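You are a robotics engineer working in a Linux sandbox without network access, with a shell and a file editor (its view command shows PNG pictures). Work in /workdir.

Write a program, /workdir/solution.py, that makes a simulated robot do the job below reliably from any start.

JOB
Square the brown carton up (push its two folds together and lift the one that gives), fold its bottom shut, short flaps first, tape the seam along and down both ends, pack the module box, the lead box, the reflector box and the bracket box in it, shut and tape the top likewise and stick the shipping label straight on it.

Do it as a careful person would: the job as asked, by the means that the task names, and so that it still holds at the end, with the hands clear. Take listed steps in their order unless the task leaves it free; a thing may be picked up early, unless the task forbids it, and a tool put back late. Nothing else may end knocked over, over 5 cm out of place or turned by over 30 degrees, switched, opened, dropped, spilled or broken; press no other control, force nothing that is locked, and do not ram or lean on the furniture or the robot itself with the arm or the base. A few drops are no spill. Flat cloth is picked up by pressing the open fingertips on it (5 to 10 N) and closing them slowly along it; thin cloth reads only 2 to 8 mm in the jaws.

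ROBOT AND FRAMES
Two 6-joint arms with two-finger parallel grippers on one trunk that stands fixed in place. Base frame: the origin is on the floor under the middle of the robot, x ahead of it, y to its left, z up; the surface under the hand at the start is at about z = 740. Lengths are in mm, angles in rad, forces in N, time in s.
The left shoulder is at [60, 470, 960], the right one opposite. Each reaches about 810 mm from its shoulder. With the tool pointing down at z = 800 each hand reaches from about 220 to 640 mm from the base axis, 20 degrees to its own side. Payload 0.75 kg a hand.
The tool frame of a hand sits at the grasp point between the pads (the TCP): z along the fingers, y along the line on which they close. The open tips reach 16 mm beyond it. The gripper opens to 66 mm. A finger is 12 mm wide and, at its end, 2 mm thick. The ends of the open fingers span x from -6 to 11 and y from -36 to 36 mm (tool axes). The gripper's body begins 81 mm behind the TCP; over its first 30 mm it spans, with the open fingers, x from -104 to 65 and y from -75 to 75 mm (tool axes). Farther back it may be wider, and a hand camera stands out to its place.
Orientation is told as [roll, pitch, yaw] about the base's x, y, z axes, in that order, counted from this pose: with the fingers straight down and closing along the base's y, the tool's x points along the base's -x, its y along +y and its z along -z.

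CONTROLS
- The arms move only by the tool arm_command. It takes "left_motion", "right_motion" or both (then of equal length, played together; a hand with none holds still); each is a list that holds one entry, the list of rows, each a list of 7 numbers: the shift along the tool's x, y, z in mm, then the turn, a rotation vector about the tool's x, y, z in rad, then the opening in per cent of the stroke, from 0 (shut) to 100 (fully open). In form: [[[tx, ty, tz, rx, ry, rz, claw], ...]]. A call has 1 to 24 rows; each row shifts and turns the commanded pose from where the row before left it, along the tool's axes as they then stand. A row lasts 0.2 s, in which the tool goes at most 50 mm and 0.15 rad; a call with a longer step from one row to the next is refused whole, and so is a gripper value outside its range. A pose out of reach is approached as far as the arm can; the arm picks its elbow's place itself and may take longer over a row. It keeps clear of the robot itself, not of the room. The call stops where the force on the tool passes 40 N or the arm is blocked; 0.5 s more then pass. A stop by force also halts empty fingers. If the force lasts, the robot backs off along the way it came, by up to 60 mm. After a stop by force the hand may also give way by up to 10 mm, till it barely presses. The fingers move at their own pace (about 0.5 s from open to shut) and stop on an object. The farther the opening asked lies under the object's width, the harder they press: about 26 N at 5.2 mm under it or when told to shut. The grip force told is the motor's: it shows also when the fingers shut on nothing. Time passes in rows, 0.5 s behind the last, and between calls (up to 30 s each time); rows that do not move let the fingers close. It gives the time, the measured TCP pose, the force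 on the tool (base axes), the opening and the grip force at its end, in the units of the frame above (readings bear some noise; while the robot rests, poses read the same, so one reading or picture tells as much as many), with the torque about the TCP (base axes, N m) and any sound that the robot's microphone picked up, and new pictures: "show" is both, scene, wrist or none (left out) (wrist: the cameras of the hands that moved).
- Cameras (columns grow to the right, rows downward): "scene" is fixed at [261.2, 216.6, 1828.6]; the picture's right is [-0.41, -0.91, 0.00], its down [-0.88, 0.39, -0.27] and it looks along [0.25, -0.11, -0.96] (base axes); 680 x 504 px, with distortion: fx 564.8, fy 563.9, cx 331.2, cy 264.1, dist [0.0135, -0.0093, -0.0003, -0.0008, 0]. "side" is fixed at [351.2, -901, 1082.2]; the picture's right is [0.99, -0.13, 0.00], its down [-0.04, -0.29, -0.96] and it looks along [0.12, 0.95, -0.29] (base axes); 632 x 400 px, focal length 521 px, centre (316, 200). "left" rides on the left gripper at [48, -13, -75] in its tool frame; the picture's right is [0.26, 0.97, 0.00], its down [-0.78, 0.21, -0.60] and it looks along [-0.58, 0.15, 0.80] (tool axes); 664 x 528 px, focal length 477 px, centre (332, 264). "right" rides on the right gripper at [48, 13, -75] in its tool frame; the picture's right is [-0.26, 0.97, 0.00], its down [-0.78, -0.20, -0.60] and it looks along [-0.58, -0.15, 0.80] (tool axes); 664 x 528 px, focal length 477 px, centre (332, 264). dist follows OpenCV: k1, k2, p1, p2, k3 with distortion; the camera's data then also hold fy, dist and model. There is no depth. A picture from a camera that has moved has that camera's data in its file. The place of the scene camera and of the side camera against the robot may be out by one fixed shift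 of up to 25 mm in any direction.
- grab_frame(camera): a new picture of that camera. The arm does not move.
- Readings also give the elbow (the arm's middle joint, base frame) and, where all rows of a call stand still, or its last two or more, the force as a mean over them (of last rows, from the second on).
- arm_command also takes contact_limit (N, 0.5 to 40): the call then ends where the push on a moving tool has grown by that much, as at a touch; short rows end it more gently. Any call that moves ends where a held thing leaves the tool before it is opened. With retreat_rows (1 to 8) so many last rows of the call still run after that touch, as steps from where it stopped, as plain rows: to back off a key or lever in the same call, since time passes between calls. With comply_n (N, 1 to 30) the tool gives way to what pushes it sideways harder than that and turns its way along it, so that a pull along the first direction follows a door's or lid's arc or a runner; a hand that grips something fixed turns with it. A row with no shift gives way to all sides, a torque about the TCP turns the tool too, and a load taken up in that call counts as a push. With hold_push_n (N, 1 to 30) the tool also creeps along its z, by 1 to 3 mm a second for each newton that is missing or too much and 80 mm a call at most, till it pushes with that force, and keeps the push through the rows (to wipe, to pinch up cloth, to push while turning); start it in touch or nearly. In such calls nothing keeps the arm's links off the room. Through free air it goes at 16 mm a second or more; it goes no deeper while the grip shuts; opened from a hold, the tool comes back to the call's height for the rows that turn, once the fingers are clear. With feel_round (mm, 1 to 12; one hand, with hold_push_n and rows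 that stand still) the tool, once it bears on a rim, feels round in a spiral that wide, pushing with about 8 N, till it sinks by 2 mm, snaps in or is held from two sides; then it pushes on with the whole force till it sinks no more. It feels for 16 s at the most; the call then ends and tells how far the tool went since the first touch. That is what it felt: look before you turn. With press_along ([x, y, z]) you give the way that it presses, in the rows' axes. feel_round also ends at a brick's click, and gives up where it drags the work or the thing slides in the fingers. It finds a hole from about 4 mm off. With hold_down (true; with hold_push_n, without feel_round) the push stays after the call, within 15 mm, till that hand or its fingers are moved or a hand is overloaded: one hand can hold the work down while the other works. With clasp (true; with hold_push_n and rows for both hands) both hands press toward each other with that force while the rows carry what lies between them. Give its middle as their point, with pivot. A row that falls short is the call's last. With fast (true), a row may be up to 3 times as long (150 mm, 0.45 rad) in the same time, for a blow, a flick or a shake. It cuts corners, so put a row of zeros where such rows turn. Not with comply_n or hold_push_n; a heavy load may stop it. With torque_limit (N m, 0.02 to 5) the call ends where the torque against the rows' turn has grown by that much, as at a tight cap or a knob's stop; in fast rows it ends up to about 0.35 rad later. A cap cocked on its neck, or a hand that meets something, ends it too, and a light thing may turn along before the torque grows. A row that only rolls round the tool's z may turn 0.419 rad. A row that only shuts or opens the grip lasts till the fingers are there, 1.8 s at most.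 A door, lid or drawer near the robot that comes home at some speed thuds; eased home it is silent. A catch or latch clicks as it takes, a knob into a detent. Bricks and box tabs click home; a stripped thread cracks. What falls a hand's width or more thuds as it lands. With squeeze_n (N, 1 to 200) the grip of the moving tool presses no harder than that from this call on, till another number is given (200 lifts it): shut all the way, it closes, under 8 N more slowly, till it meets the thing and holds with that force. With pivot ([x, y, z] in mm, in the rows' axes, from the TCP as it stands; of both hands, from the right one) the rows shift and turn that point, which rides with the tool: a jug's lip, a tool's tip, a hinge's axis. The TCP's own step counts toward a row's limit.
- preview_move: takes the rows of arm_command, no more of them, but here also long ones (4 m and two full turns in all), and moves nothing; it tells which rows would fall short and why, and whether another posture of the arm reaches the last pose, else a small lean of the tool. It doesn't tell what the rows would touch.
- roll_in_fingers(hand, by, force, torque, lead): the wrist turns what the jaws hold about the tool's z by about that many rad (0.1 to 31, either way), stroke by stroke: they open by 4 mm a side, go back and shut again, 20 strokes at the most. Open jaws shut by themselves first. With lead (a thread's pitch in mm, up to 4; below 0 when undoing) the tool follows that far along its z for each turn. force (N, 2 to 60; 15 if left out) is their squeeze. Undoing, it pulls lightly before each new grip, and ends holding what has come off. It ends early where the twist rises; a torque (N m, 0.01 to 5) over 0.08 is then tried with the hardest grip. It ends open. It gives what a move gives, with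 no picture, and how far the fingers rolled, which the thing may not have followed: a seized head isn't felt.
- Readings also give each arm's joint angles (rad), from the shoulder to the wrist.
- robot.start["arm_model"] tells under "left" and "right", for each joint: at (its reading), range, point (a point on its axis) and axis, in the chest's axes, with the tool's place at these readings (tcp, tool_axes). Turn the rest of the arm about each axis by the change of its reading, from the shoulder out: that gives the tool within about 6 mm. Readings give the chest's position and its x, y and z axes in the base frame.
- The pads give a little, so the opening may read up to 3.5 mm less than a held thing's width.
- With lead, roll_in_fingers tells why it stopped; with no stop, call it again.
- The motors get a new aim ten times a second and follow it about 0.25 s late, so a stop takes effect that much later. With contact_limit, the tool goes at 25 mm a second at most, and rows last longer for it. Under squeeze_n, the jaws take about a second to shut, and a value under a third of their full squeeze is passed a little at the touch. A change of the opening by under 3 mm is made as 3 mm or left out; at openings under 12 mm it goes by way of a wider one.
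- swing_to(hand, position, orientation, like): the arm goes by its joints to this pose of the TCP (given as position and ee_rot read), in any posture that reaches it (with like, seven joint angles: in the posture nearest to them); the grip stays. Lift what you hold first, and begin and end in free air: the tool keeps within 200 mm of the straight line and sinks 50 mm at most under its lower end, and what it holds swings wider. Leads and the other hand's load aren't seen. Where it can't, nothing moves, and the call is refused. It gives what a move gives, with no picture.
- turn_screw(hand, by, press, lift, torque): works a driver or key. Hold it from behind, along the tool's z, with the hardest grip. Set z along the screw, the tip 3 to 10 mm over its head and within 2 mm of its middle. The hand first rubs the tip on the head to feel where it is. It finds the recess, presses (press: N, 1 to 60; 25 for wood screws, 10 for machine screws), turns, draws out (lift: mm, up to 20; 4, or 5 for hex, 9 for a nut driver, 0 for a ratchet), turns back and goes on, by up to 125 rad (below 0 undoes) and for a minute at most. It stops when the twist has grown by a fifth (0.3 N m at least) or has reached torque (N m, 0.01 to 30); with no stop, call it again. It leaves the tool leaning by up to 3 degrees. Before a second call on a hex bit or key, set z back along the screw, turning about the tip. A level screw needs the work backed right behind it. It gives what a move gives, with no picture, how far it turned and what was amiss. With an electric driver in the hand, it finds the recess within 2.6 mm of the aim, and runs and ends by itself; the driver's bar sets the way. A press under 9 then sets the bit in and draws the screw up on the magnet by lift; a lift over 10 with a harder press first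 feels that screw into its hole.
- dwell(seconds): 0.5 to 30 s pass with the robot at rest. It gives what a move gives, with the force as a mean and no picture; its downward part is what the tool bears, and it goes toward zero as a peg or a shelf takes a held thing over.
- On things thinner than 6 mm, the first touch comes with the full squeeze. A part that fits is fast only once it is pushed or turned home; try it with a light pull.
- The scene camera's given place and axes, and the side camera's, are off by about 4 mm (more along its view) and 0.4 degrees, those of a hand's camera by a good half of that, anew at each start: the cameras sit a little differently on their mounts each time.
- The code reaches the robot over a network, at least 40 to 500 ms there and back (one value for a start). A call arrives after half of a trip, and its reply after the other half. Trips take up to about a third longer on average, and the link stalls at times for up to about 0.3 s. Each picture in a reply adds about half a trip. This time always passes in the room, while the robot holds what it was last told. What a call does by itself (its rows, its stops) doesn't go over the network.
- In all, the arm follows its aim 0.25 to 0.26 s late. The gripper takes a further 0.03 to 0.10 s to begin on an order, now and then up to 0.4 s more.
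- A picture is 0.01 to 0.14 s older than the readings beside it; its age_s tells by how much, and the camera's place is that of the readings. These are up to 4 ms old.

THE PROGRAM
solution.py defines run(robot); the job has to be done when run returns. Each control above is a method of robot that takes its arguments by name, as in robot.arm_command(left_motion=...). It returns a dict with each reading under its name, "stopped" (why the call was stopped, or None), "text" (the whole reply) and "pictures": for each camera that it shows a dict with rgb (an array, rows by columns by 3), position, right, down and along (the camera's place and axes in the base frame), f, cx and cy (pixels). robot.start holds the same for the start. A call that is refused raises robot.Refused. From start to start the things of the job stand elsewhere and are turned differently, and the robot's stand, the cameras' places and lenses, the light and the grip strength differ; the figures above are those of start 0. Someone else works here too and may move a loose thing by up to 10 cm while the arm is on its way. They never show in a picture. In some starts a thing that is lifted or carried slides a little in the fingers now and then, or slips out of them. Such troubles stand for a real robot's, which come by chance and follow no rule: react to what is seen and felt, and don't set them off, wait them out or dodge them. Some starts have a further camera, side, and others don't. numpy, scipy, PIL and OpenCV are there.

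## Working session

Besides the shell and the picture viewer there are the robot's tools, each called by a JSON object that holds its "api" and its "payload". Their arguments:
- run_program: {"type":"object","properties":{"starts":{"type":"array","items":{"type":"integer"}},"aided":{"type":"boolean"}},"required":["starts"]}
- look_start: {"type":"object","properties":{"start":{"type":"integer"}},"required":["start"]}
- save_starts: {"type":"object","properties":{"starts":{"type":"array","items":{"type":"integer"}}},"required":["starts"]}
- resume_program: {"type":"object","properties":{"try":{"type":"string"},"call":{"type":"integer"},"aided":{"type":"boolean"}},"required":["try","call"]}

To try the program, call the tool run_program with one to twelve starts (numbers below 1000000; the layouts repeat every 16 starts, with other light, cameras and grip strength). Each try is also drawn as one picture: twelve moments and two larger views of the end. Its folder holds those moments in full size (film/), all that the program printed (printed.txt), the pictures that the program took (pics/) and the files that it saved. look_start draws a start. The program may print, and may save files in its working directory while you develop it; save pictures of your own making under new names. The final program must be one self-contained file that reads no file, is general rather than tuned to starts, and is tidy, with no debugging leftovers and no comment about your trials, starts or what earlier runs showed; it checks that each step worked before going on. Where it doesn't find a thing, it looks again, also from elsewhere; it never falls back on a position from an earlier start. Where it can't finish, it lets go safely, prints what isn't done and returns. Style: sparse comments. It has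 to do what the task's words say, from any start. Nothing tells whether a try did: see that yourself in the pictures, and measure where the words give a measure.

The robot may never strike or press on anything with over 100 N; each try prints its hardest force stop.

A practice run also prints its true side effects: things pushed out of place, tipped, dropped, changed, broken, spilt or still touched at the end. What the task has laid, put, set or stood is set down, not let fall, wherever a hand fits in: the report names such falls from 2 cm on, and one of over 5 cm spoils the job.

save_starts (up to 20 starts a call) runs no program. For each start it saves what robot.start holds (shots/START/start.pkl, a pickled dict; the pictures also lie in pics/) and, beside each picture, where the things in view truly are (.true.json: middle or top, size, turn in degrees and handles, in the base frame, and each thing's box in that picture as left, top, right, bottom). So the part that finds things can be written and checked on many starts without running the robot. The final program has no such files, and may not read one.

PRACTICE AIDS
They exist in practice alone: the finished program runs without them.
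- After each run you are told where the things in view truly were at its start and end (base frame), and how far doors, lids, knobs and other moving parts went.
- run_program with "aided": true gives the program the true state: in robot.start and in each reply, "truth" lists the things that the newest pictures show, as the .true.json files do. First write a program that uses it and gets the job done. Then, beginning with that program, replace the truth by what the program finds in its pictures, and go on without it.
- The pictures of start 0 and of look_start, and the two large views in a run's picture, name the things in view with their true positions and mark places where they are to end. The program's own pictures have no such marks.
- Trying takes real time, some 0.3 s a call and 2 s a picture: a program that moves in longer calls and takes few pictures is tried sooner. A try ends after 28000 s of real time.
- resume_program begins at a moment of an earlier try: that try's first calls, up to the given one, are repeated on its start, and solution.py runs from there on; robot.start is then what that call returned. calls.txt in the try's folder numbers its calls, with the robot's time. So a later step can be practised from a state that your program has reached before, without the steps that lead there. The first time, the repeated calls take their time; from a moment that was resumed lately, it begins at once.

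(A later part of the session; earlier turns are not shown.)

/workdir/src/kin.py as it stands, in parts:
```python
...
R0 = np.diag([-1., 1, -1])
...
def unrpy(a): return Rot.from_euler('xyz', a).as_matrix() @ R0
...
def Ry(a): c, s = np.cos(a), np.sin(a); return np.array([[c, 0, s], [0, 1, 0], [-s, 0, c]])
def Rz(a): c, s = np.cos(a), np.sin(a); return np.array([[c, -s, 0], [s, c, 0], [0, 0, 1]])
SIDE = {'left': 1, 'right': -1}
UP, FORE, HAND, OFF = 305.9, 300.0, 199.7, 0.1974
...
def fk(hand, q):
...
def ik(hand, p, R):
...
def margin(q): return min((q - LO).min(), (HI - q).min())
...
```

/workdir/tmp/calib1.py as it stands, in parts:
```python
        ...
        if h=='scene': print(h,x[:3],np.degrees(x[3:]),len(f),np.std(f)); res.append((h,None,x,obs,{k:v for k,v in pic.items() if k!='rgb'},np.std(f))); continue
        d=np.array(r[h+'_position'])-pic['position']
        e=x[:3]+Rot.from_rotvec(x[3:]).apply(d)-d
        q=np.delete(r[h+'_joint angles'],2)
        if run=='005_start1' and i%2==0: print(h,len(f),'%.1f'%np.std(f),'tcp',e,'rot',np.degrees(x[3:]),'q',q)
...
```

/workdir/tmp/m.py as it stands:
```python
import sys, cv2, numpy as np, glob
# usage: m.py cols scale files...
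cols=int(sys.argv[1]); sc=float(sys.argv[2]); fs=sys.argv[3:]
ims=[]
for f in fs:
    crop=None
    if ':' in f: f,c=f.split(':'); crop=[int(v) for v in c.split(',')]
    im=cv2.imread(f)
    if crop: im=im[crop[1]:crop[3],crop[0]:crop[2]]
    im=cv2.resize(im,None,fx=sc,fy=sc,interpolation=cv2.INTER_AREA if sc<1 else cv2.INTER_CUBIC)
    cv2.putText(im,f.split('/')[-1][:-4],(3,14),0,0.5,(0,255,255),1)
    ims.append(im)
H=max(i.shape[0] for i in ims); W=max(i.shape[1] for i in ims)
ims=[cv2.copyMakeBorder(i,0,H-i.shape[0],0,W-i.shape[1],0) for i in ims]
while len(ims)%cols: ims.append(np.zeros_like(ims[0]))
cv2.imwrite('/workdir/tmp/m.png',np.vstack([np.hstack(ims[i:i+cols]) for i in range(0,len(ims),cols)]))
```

```bash
cd /workdir; python3 - <<'E'
import pickle
st,out=pickle.load(open('runs/005_start1/data.pkl','rb'))
print(out[0][1].keys(), out[0][1]['text'][:300])
E
python3 - <<'E'
s=open('/workdir/tmp/calib1.py').read()
s=s.replace("""        d=np.array(r[h+'_position'])-pic['position']
""","""        Rc=np.array([pic['right'],pic['down'],pic['along']]).T; Rt=Rc@CAM[h][1].T; pt=pic['position']-Rt@CAM[h][0]
        d=pt-pic['position']
""").replace("q=np.delete(r[h+'_joint angles'],2)","q=min(ik(h,pt,Rt),key=lambda q:abs(q[3]))")
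s=s.replace("  allr={}\n","""  allr={}
  st=pickle.load(open('shots/1/start.pkl','rb')); CAM={}
  for h in SIDE:
    pic=st['pictures'][h]; R=unrpy(st[h+'_ee_rot']); CAM[h]=(R.T@(pic['position']-st[h+'_position']),R.T@np.array([pic['right'],pic['down'],pic['along']]).T); print(CAM[h][0],CAM[h][1].round(4).tolist())
""")
open('/workdir/tmp/calib1.py','w').write(s)
E
python3 tmp/calib1.py
```

```text
dict_keys(['stopped', 'text', 'taken', 'truth', 'pictures']) taken
[ 47.2 -12.7 -75.4] [[0.2553, -0.7767, -0.5758], [0.9669, 0.205, 0.1523], [-0.0003, -0.5956, 0.8033]]
[ 46.9  12.8 -74. ] [[-0.2571, -0.7754, -0.5768], [0.9664, -0.2062, -0.1536], [0.0001, -0.5968, 0.8024]]
left 103 0.5 tcp [ 7.   2.5 -3.7] rot [1.9 0.7 0. ] q [ 0.7  0.2  1.5 -0.3  1.  -2.3]
left 96 0.7 tcp [ 5.6 -9.9 -3.9] rot [-0.4  1.  -2.5] q [ 1.  -0.1  2.4  1.3 -0.7  2.5]
left 96 0.7 tcp [2.9 5.1 0.3] rot [1.9 0.7 0.4] q [ 0.9  0.6  0.9 -0.4  2.  -0.5]
left 71 0.6 tcp [7.6 3.3 2. ] rot [1.6 0.2 0.8] q [ 1.   0.7  1.  -0.9  1.5 -1.6]
left 95 0.6 tcp [-0.9 -5.9  0.6] rot [-0.7  0.5 -2.8] q [0.2 0.3 2.  1.4 1.2 0.3]
left 130 0.6 tcp [ 1.6 -9.6 -3.4] rot [ 0.2  0.8 -2.7] q [-0.1  0.3  1.7  1.3  1.2  1.5]
left 111 0.8 tcp [3.1 4.8 1.2] rot [ 1.9 -0.   0.6] q [ 1.1  0.8  0.8 -0.5  1.9 -0.5]
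left 118 0.7 tcp [12.2  0.7  1.1] rot [ 0.7 -1.2  0.7] q [ 1.1 -0.   2.1 -1.3  0.6 -1.9]
left 86 0.7 tcp [ 8.6  2.3 -1.8] rot [ 1.5 -0.3  0.7] q [ 1.   0.5  1.3 -0.8  0.9 -2.3]
left 93 1.2 tcp [11.8  0.5  5.3] rot [ 0.4 -1.3  0.3] q [ 1.2  0.4  1.9 -1.4  0.9 -1.1]
left 116 0.5 tcp [-0.5 -0.2 -2.1] rot [ 1.4  1.4 -2.2] q [0.2 0.6 1.  0.8 2.  0.3]
right 128 0.5 tcp [-2.6  2.1 -8.9] rot [-0.4 -2.9  4.3] q [0.4 0.9 0.7 1.  1.9 0.5]
right 117 0.6 tcp [-4.8  0.2 -7.6] rot [-0.9 -3.   5.7] q [ 0.5  0.3  1.7  0.9  1.3 -0.1]
right 102 0.6 tcp [ 1.8 -4.  -7.4] rot [-1.8 -1.9  5.5] q [0.8 0.6 0.9 0.4 1.6 0.5]
right 95 0.6 tcp [-1.7 -2.  -9.6] rot [-1.3 -2.9  5. ] q [0.6 1.  0.5 0.8 1.7 0.8]
right 101 0.8 tcp [ -2.7   5.1 -10.1] rot [-4.6 -5.4  3.2] q [ 0.7  0.3  2.  -1.  -0.6 -2.7]
right 78 0.8 tcp [ 3.2 -4.7 -0.9] rot [-3.9  0.4  4.3] q [ 1.   1.   0.4 -0.3  1.8 -0.9]
right 92 0.6 tcp [ 3.5  1.2 -5.3] rot [-5.9 -3.7  3.3] q [ 1.   0.5  1.4 -0.8  0.5 -2.1]
right 126 0.6 tcp [  2.2   3.4 -10.4] rot [-4.1 -5.9  2.9] q [ 0.8  0.   2.1 -1.3 -0.4 -2.7]
right 113 0.7 tcp [ 0.3  8.2 -7.7] rot [-6.  -4.2  3.1] q [ 0.6  0.1  2.1 -1.  -0.4 -2.1]
right 89 1.0 tcp [ 3.8 -5.8 -5.8] rot [-2.7 -1.6  5.8] q [1.  0.8 0.8 0.2 1.5 0.3]
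right 89 0.9 tcp [ 0.  -4.4 -9.2] rot [-3.9 -3.5  5.7] q [1.  0.7 1.1 0.1 0.8 1.9]
scene [ 2.   2.9 -8.9] [ 0.7  0.3 -0.3] 138 0.4921402951203615
scene [-14.1   9.5 -19.5] [ 0.5 -0.5 -0.7] 121 0.8513274396306797
scene [ -7.5  -1.5 -17.3] [ 0.2 -0.1 -0.3] 119 1.0137311959230555
{0: -0.04, 1: -0.29, 2: 0.31, 3: -0.16, 4: -0.1, 5: 0.46, 6: 0.11, 7: -0.14, 8: -0.16, 9: -0.21}
```

```bash
cd /workdir; cat > tmp/calib2.py <<'E'
import sys; sys.path.insert(0,'/workdir/src'); sys.path.insert(0,'/workdir/tmp')
from kin import *
import pickle
from scipy.optimize import least_squares
def axes(h,q):
    m=-SIDE[h]; S=np.array([60,470.*SIDE[h],960]); A=Rz(m*q[0]); E=S+A@Ry(q[1]+OFF)@[0,0,UP]; B=A@Ry(q[1]+q[2]); W=E+B@[0,0,FORE]
    C=B@Rz(m*q[3]); R=C@Ry(q[4])@Rz(m*q[5])
    return np.array([[0,0,m],A[:,1],A[:,1],m*B[:,2],C[:,1],m*R[:,2]]),np.array([S,S,E,W,W,W]),R,S,E,W
def grav(h,q):
    ax,pt,R,S,E,W=axes(h,q)
    M=[(1,0.8,S+(E-S)*0.7),(2,0.85,E+(W-E)*0.6),(4,0.15,W+R[:,2]*40),(5,0.75,W+R@[-12,0,100])]
    return np.array([sum(ax[j]@np.cross(c-pt[j],[0,0,-9.81*m]) for k,m,c in M if k>=j) for j in range(6)])/1000
def pred(h,q,x):
    t=grav(h,q)
    qq=q+np.radians(x['off']+x['flex']*t+x['lash']*np.tanh(t/0.03)+x['gain']*q)
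    p,R,_,_=fk(h,qq); S=np.array([60,470.*SIDE[h],960])
    Rb=Rot.from_rotvec(np.radians(x['brot'])).as_matrix()
    p=S+Rb@(p-S)+x['base']; R=Rb@R
    c=np.array([47.3,-12.7*SIDE[h],-74.7])
    return p+R@(c+x['cam']),R@Rot.from_rotvec(np.radians(x['crot'])).as_matrix()
N=dict(off=(6,3),flex=(6,2),lash=(6,1),gain=(6,1),base=(3,5),brot=(3,0.5),cam=(3,3),crot=(3,1))
def fit(h,D,use):
    def un(v):
        x={k:np.zeros(n) for k,(n,s) in N.items()}; i=0
        for k in use: x[k]=v[i:i+N[k][0]]*N[k][1]; i+=N[k][0]
        return x
    def res(v):
        x=un(v); r=[]
        for q,e in D:
            p0,R0_=pred(h,q,un(v*0)); pt=p0+e[:3]; Rt=Rot.from_rotvec(e[3:]).as_matrix()@R0_
            p,R=pred(h,q,x); dr=Rot.from_matrix(R@Rt.T).as_rotvec()
            r+=list(p-pt)+list(np.degrees(dr)*5)
        return np.r_[r,v]
    n=sum(N[k][0] for k in use); s=least_squares(res,np.zeros(n),loss='soft_l1',f_scale=1.5)
    r=s.fun[:-n].reshape(-1,6); return un(s.x),r
if __name__=='__main__':
  np.set_printoptions(precision=2)
  for run in ['005_start1','005_start17','005_start13']:
    res=pickle.load(open(f'tmp/{run}.pkl','rb'))
    for h in SIDE:
        D=[(r[1],r[2]) for r in res if r[0]==h and r[5]<1.0 and len(r[3][0])>80]
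        print(run,h,len(D))
        for use in [['off'],['off','cam','crot','flex'],['off','cam','crot','flex','lash'],['off','cam','crot','flex','lash','base','brot']]:
            x,r=fit(h,D,use); print('  rms %.2f mm %.2f deg'%(r[:,:3].std(),r[:,3:].std()/5),*([f'{k}{x[k]}' for k in use] if len(use)in(1,7) else []))
E
python3 tmp/calib2.py
```

```text
005_start1 left 20
  rms 3.10 mm 0.30 deg off[ 0.13  1.37 -1.63 -1.    2.15 -0.13]
  rms 2.44 mm 0.22 deg
  rms 2.43 mm 0.22 deg
  rms 0.63 mm 0.09 deg off[ 0.44 -0.67 -0.02 -1.03  2.05  0.08] cam[ 0.94 -0.53  1.98] crot[-0.06  0.14  0.02] flex[-0.    0.02 -0.02 -0.   -0.26  0.53] lash[ 0.   -0.07 -0.    0.01  0.02  0.  ] base[ 8.37 -1.35 -1.14] brot[ 0.26  0.65 -0.01]
005_start1 right 19
  rms 2.03 mm 0.25 deg off[ 0.61  1.17 -1.06 -2.91  1.69 -4.66]
  rms 1.73 mm 0.22 deg
  rms 1.70 mm 0.23 deg
  rms 1.00 mm 0.11 deg off[ 0.87  0.24 -0.08 -2.39  1.33 -4.39] cam[-2.39 -1.9   5.  ] crot[-0.1   0.12 -0.24] flex[ 0.   -0.03  0.08  0.01  0.52  0.15] lash[ 0.    0.03 -0.01  0.09 -0.02  0.07] base[ 5.64 -0.21  5.83] brot[-0.57 -0.2   0.02]
005_start17 left 20
  rms 2.94 mm 0.33 deg off[ 0.27  1.42 -1.74 -0.97  2.11 -0.  ]
  rms 2.42 mm 0.24 deg
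  rms 2.40 mm 0.24 deg
  rms 0.70 mm 0.11 deg off[ 0.5  -0.53 -0.11 -1.    2.04  0.02] cam[1.12 1.23 1.22] crot[-0.17  0.11 -0.14] flex[ 0.    0.02 -0.02  0.05 -0.28  0.38] lash[ 0.   -0.06 -0.01 -0.02  0.02  0.03] base[ 8.38 -0.91 -0.89] brot[ 0.23  0.67 -0.01]
005_start17 right 21
  rms 1.80 mm 0.43 deg off[ 0.48  0.16 -0.49 -2.67  2.02 -4.66]
  rms 1.62 mm 0.26 deg
  rms 1.61 mm 0.28 deg
  rms 1.09 mm 0.13 deg off[ 0.86  0.18 -0.3  -2.49  1.36 -4.17] cam[ 0.32  0.96 -0.98] crot[-0.5   0.29 -0.44] flex[-0.   -0.03  0.15  0.01  0.44  0.41] lash[-0.    0.02 -0.03  0.08  0.02  0.04] base[ 5.27 -0.55  6.67] brot[-0.62 -0.08  0.02]
005_start13 left 14
  rms 1.63 mm 0.22 deg off[-1.1   0.56 -0.71  2.41  1.18 -0.12]
  rms 1.03 mm 0.12 deg
  rms 1.02 mm 0.13 deg
  rms 0.68 mm 0.09 deg off[-0.85  0.43 -0.09  2.48  1.05 -0.1 ] cam[ 0.19  1.88 -1.84] crot[-0.03  0.07 -0.15] flex[ 0.    0.01 -0.05  0.09 -0.1   0.25] lash[-0.    0.05 -0.01 -0.06 -0.01  0.15] base[3.7  1.   1.33] brot[-0.01 -0.03  0.02]
005_start13 right 18
  rms 1.60 mm 0.35 deg off[-1.08 -0.5   0.81  2.78 -1.01 -1.83]
  rms 1.24 mm 0.28 deg
  rms 1.21 mm 0.26 deg
  rms 1.06 mm 0.25 deg off[-1.13 -0.83  0.45  2.61 -0.69 -1.77] cam[-2.82 -1.52  2.42] crot[ 0.16 -0.3  -0.11] flex[-0.   -0.02 -0.01 -0.61 -1.28  0.24] lash[-0.   -0.09  0.05  0.04  0.26  0.01] base[-1.54 -2.04  3.87] brot[-0.35  0.87 -0.03]
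```

```bash
cd /workdir
cat > tmp/e3.py <<'E'
import pickle
def run(robot):
    rng = np.random.default_rng(1)
    log = []
    cmd = {}
    for h in SIDE:
        p = np.array([380, 400.*SIDE[h], 950]); q = ik(h, p, R0)[0]
        robot.swing_to(hand=h, position=p.tolist(), orientation=[0,0,0]); cmd[h] = q
    for it in range(70):
        rows = {}; n = int(rng.choice([4, 8, 12]))
        new = {}
        for h in SIDE:
            while True:
                q = cmd[h] + rng.uniform(-1, 1, 6) * np.array([.03, .03, .05, .05, .05, .05]) * n * rng.choice([0.3, 1])
                p, R, E, W = fk(h, q)
                if margin(q) > .15 and 250 < p[0] < 600 and 130 < p[1]*SIDE[h] < 600 and 880 < p[2] < 1080 and W[2] > 930 and q[4] > .3 and q[2] > .5 and abs(q[3]) < 1.4:
                    P = [fk(h, cmd[h] + (q - cmd[h]) * k / n)[:2] for k in range(n + 1)]
                    rr = [list(a[1].T @ (b[0] - a[0])) + list(Rot.from_matrix(a[1].T @ b[1]).as_rotvec()) + [100] for a, b in zip(P, P[1:])]
                    if np.linalg.norm(rr[0][:3]) < 45 and np.linalg.norm(rr[0][3:6]) < .14: break
            rows[h + '_motion'] = [rr]; new[h] = q
        r = robot.arm_command(**rows)
        for h in SIDE: log.append((h, cmd[h], new[h], n, np.delete(r[h + '_joint angles'], 2), r[h + '_contact_force'], r[h + '_ft_torque'], r['stopped']))
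        cmd = new
    pickle.dump(log, open('log.pkl', 'wb'))
E
cat src/kin.py tmp/e3.py > solution.py
```

```text
(no output)
```

{"api": "run_program", "payload": {"starts": [4,8]}}

```text
start 4: the program ran to its end; ended at 159 s after 72 calls; force stops 0; side effects: none; picture: runs/006_start4/film.png
truly, at the start (base frame, mm): brown carton middle [475.0, 105.0, 742.0], turned -90.0 degrees; module box middle [410.0, 472.0, 758.0], turned 82.0 degrees; brown carton inside top [430.0, 105.0, 818.0], turned -90.0 degrees; lead box middle [669.0, 140.0, 755.0], turned 77.0 degrees; reflector box middle [529.0, 462.0, 751.0], turned 18.0 degrees; bracket box middle [380.0, -439.0, 756.0], turned 107.0 degrees; shipping label middle [605.0, 320.0, 815.0], turned -90.0 degrees; brown carton back bottom flap middle [386.0, -45.0, 751.0], turned to 0.0 degrees (shut 90.0, open 0.0); brown carton back wall middle [475.0, -45.0, 751.0], turned to 178.0 degrees (shut 90.0, open 0.0); brown carton front bottom flap middle [386.0, 105.0, 742.0], turned to 0.0 degrees (shut 90.0, open 0.0); brown carton left bottom flap middle [390.0, 140.0, 748.0], turned to 0.0 degrees (shut 90.0, open 0.0); brown carton left wall middle [475.0, 140.0, 748.0], turned to 2.0 degrees (shut 90.0, open 0.0); brown carton back top flap middle [564.0, -45.0, 751.0], turned to 0.0 degrees (shut 90.0, open 0.0); brown carton front top flap middle [564.0, 105.0, 742.0], turned to 0.0 degrees (shut 90.0, open 0.0); brown carton left top flap middle [560.0, 140.0, 748.0], turned to 0.0 degrees (shut 90.0, open 0.0); red tape gun middle [504.0, -260.0, 769.0], turned 0.0 degrees
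truly, at the end (base frame, mm): brown carton middle [475.0, 105.0, 742.0], turned -90.0 degrees; module box middle [410.0, 472.0, 758.0], turned 82.0 degrees; brown carton inside top [430.0, 105.0, 818.0], turned -90.0 degrees; lead box middle [669.0, 140.0, 755.0], turned 77.0 degrees; reflector box middle [529.0, 462.0, 751.0], turned 18.0 degrees; bracket box middle [380.0, -439.0, 756.0], turned 107.0 degrees; shipping label middle [605.0, 320.0, 815.0], turned -90.0 degrees; red tape gun middle [504.0, -260.0, 769.0], turned 0.0 degrees; label feeder middle [631.0, 320.0, 777.0], turned -90.0 degrees; brown carton right bottom flap middle [390.0, -80.0, 744.0], turned to -0.0 degrees (shut 90.0, open 0.0); brown carton back bottom flap middle [386.0, -45.0, 751.0], turned to 0.0 degrees (shut 90.0, open 0.0); brown carton back wall middle [475.0, -45.0, 751.0], turned to 178.0 degrees (shut 90.0, open 0.0); brown carton left wall middle [475.0, 140.0, 748.0], turned to 2.0 degrees (shut 90.0, open 0.0); brown carton left bottom flap middle [390.0, 140.0, 748.0], turned to 0.0 degrees (shut 90.0, open 0.0); brown carton left top flap middle [560.0, 140.0, 748.0], turned to 0.0 degrees (shut 90.0, open 0.0); brown carton back top flap middle [564.0, -45.0, 751.0], turned to 0.0 degrees (shut 90.0, open 0.0)
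truly, parts that move: brown carton back bottom flap turns from 90 (shut) to 0 (open) degrees: 0 at the start, 0 to 0 on the way, 0 at the end; brown carton back wall turns from 90 (shut) to 0 (open) degrees: 178 at the start, 178 to 178 on the way, 178 at the end; brown carton front bottom flap turns from 90 (shut) to 0 (open) degrees: 0 at the start, 0 to 0 on the way, 0 at the end; brown carton left bottom flap turns from 90 (shut) to 0 (open) degrees: 0 at the start, 0 to 0 on the way, 0 at the end; brown carton left wall turns from 90 (shut) to 0 (open) degrees: 2 at the start, 2 to 2 on the way, 2 at the end; brown carton back top flap turns from 90 (shut) to 0 (open) degrees: 0 at the start, 0 to 0 on the way, 0 at the end; brown carton front top flap turns from 90 (shut) to 0 (open) degrees: 0 at the start, 0 to 0 on the way, 0 at the end; brown carton left top flap turns from 90 (shut) to 0 (open) degrees: 0 at the start, 0 to 0 on the way, 0 at the end

start 8: the program ran to its end; ended at 163 s after 72 calls; force stops 0; side effects: none; picture: runs/006_start8/film.png
truly, at the start (base frame, mm): brown carton middle [475.0, -45.0, 742.0], turned -90.0 degrees; module box middle [356.0, 291.0, 758.0], turned 65.0 degrees; brown carton inside top [430.0, -45.0, 818.0], turned -90.0 degrees; lead box middle [506.0, 115.0, 755.0], turned 91.0 degrees; reflector box middle [483.0, 235.0, 751.0], turned -49.0 degrees; bracket box middle [482.0, -531.0, 756.0], turned 168.0 degrees; shipping label middle [605.0, 170.0, 815.0], turned -90.0 degrees; brown carton back bottom flap middle [386.0, -195.0, 751.0], turned to 0.0 degrees (shut 90.0, open 0.0); brown carton front bottom flap middle [386.0, -45.0, 742.0], turned to 0.0 degrees (shut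 90.0, open 0.0); brown carton left bottom flap middle [390.0, -10.0, 748.0], turned to 0.0 degrees (shut 90.0, open 0.0); brown carton back wall middle [475.0, -195.0, 751.0], turned to 178.0 degrees (shut 90.0, open 0.0); brown carton left wall middle [475.0, -10.0, 748.0], turned to 2.0 degrees (shut 90.0, open 0.0); brown carton back top flap middle [564.0, -195.0, 751.0], turned to 0.0 degrees (shut 90.0, open 0.0); brown carton front top flap middle [564.0, -45.0, 742.0], turned to 0.0 degrees (shut 90.0, open 0.0); brown carton left top flap middle [560.0, -10.0, 748.0], turned to 0.0 degrees (shut 90.0, open 0.0); label feeder middle [631.0, 170.0, 777.0], turned -90.0 degrees
truly, at the end (base frame, mm): brown carton middle [475.0, -45.0, 742.0], turned -90.0 degrees; module box middle [356.0, 291.0, 758.0], turned 65.0 degrees; brown carton inside top [430.0, -45.0, 818.0], turned -90.0 degrees; lead box middle [506.0, 115.0, 755.0], turned 91.0 degrees; reflector box middle [483.0, 235.0, 751.0], turned -49.0 degrees; bracket box middle [482.0, -531.0, 756.0], turned 168.0 degrees; shipping label middle [605.0, 170.0, 815.0], turned -90.0 degrees; red tape gun middle [504.0, -409.0, 769.0], turned 0.0 degrees; brown carton back bottom flap middle [386.0, -195.0, 751.0], turned to 0.0 degrees (shut 90.0, open 0.0); brown carton back wall middle [475.0, -195.0, 751.0], turned to 178.0 degrees (shut 90.0, open 0.0); brown carton back top flap middle [564.0, -195.0, 751.0], turned to 0.0 degrees (shut 90.0, open 0.0); label feeder middle [631.0, 170.0, 777.0], turned -90.0 degrees; brown carton front bottom flap middle [386.0, -45.0, 742.0], turned to 0.0 degrees (shut 90.0, open 0.0); brown carton left bottom flap middle [390.0, -10.0, 748.0], turned to 0.0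 degrees (shut 90.0, open 0.0); brown carton left wall middle [475.0, -10.0, 748.0], turned to 2.0 degrees (shut 90.0, open 0.0); brown carton front top flap middle [564.0, -45.0, 742.0], turned to 0.0 degrees (shut 90.0, open 0.0)
truly, parts that move: brown carton back bottom flap turns from 90 (shut) to 0 (open) degrees: 0 at the start, 0 to 0 on the way, 0 at the end; brown carton front bottom flap turns from 90 (shut) to 0 (open) degrees: 0 at the start, 0 to 0 on the way, 0 at the end; brown carton left bottom flap turns from 90 (shut) to 0 (open) degrees: 0 at the start, 0 to 0 on the way, 0 at the end; brown carton back wall turns from 90 (shut) to 0 (open) degrees: 178 at the start, 178 to 178 on the way, 178 at the end; brown carton left wall turns from 90 (shut) to 0 (open) degrees: 2 at the start, 2 to 2 on the way, 2 at the end; brown carton back top flap turns from 90 (shut) to 0 (open) degrees: 0 at the start, 0 to 0 on the way, 0 at the end; brown carton front top flap turns from 90 (shut) to 0 (open) degrees: 0 at the start, 0 to 0 on the way, 0 at the end; brown carton left top flap turns from 90 (shut) to 0 (open) degrees: 0 at the start, 0 to 0 on the way, 0 at the end
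```

```bash
cd /workdir; cat > tmp/fr.py <<'E'
import sys; sys.path.insert(0,'/workdir/src'); sys.path.insert(0,'/workdir/tmp')
from calib2 import *
np.set_printoptions(precision=2)
for run in ['006_start4','006_start8']:
  L=pickle.load(open(f'runs/{run}/log.pkl','rb'))
  for h in SIDE:
    D=[l for l in L if l[0]==h]
    print(run,h)
    for j in range(6):
        X=[];Y=[]
        for _,a,b,n,q,F,T,s in D:
            d=np.degrees(b[j]-a[j])
            if abs(d)<(4 if j in(1,2) else 1.5): continue
            t=grav(h,q)[j]; sg=np.sign(d)
            X.append([1,t,sg,sg*abs(t),d/n]); Y.append(np.degrees(q[j]-b[j]))
        X=np.array(X);Y=np.array(Y)
        if j in(0,5): X[:,1]=0;X[:,3]=0
        c=np.linalg.lstsq(X,Y,rcond=1e-6)[0]; print('  j',j,len(Y),c,'rms %.2f'%np.std(Y-X@c),'t',X[:,1].min().round(1),X[:,1].max().round(1))
E
python3 tmp/fr.py
```

```text
006_start4 left
  j 0 50 [ 0.04  0.   -0.16  0.   -0.01] rms 0.12 t 0.0 0.0
  j 1 16 [ 0.42  0.11 -0.01 -0.17  0.08] rms 0.13 t 3.5 8.1
  j 2 37 [ 0.1   0.04 -1.1   0.13  0.03] rms 0.18 t 3.3 4.7
  j 3 60 [-0.07  0.82 -0.09 -0.15 -0.08] rms 0.29 t -0.3 0.6
  j 4 56 [ 0.07  0.47 -0.15 -0.18 -0.03] rms 0.20 t -0.4 0.6
  j 5 54 [ 0.02  0.   -0.09  0.   -0.07] rms 0.30 t 0.0 0.0
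006_start4 right
  j 0 50 [ 0.01  0.   -0.18  0.   -0.03] rms 0.11 t 0.0 0.0
  j 1 20 [ 0.43  0.1  -0.61 -0.05 -0.05] rms 0.12 t 4.3 9.1
  j 2 42 [ 1.2  -0.22 -0.27 -0.06 -0.06] rms 0.19 t 2.5 4.7
  j 3 61 [ 0.03  0.37 -0.23  0.01  0.03] rms 0.13 t -0.6 0.0
  j 4 56 [ 0.04  0.54 -0.28  0.13 -0.01] rms 0.16 t -0.6 0.6
  j 5 54 [-0.02 -0.   -0.26  0.   -0.02] rms 0.19 t 0.0 0.0
006_start8 left
  j 0 50 [ 0.06  0.   -0.15  0.   -0.01] rms 0.12 t 0.0 0.0
  j 1 16 [ 0.24  0.14  0.03 -0.14 -0.14] rms 0.11 t 3.5 8.2
  j 2 37 [ 0.1   0.04 -0.16 -0.06 -0.14] rms 0.15 t 3.3 4.7
  j 3 60 [-0.1   0.88 -0.06 -0.27 -0.12] rms 0.28 t -0.3 0.6
  j 4 56 [ 0.12  0.35 -0.12 -0.41 -0.06] rms 0.18 t -0.4 0.6
  j 5 54 [ 0.05  0.   -0.08  0.   -0.03] rms 0.35 t 0.0 0.0
006_start8 right
  j 0 50 [ 0.03  0.   -0.16  0.    0.  ] rms 0.12 t 0.0 0.0
  j 1 20 [ 0.11  0.16 -0.43 -0.09 -0.11] rms 0.13 t 4.2 9.1
  j 2 42 [ 0.82 -0.12 -0.73  0.04  0.04] rms 0.18 t 2.5 4.7
  j 3 61 [ 0.03  0.41 -0.21  0.12 -0.03] rms 0.13 t -0.7 0.0
  j 4 56 [ 0.02  0.5  -0.26 -0.02  0.01] rms 0.16 t -0.6 0.6
  j 5 54 [-0.05 -0.   -0.24  0.   -0.02] rms 0.22 t 0.0 0.0
```

```bash
cd /workdir; cat > tmp/fr2.py <<'E'
import sys; sys.path.insert(0,'/workdir/src'); sys.path.insert(0,'/workdir/tmp')
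from calib2 import *
np.set_printoptions(precision=3)
for run in ['006_start4','006_start8']:
  L=pickle.load(open(f'runs/{run}/log.pkl','rb'))
  for h in SIDE:
    D=[l for l in L if l[0]==h]; out=[]
    for j in range(6):
        X=[];Y=[]
        for _,a,b,n,q,F,T,s in D:
            ax,pt,R,S,E,W=axes(h,q); p=fk(h,q)[0]
            Y.append(ax[j]@(np.cross(p-pt[j],F)/1000+T)); X.append([1,(q[j]-b[j]),grav(h,q)[j]])
        X=np.array(X);Y=np.array(Y); c=np.linalg.lstsq(X,Y,rcond=1e-6)[0]; out.append('K%.1f c%.2f g%.2f r%.2f'%(c[1],c[0],c[2],np.std(Y-X@c)))
    print(run,h,' | '.join(out))
for h in SIDE:
    M=[]
    for s in range(16):
        st=pickle.load(open(f'shots/{s}/start.pkl','rb')); pic=st['pictures'][h]; R=unrpy(st[h+'_ee_rot']); am=st['arm_model'][h]
        q=np.delete(am['at'],2)
        M.append(np.r_[R.T@(pic['position']-st[h+'_position']), fk(h,q)[0]-np.array(am['tcp'])-[0,0,960]])
    print(np.mean(M,0),np.std(M,0))
E
python3 tmp/fr2.py
```

```text
006_start4 left K46.5 c0.10 g0.00 r0.45 | K37.8 c-0.35 g0.01 r0.89 | K222.6 c-0.56 g-0.07 r0.88 | K8.7 c-0.04 g0.13 r0.28 | K-26.3 c-0.30 g1.28 r1.08 | K1.1 c-0.01 g-0.53 r0.04
006_start4 right K24.2 c-0.05 g0.00 r0.72 | K24.7 c-0.38 g0.04 r0.60 | K167.7 c-1.96 g0.22 r0.94 | K-6.6 c0.08 g0.52 r0.38 | K43.9 c-0.14 g-0.31 r1.09 | K1.8 c-0.00 g-0.12 r0.03
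006_start8 left K56.9 c0.05 g0.00 r0.46 | K39.7 c-0.19 g-0.03 r0.98 | K213.6 c0.30 g-0.28 r0.82 | K4.7 c-0.01 g0.23 r0.28 | K-20.2 c-0.23 g1.06 r1.04 | K0.5 c0.00 g-0.36 r0.05
006_start8 right K29.4 c-0.02 g0.00 r0.74 | K31.8 c-0.59 g0.06 r0.63 | K164.3 c-2.52 g0.40 r0.95 | K-12.9 c0.08 g0.49 r0.37 | K59.9 c-0.14 g-0.34 r1.16 | K4.1 c0.01 g-0.14 r0.03
[ 47.677 -12.629 -75.253   0.305  -0.167   0.003] [0.192 0.286 0.153 0.077 0.118 0.072]
[ 47.581  12.671 -74.026   0.098   0.304  -0.214] [0.678 0.691 0.215 0.053 0.045 0.073]
```

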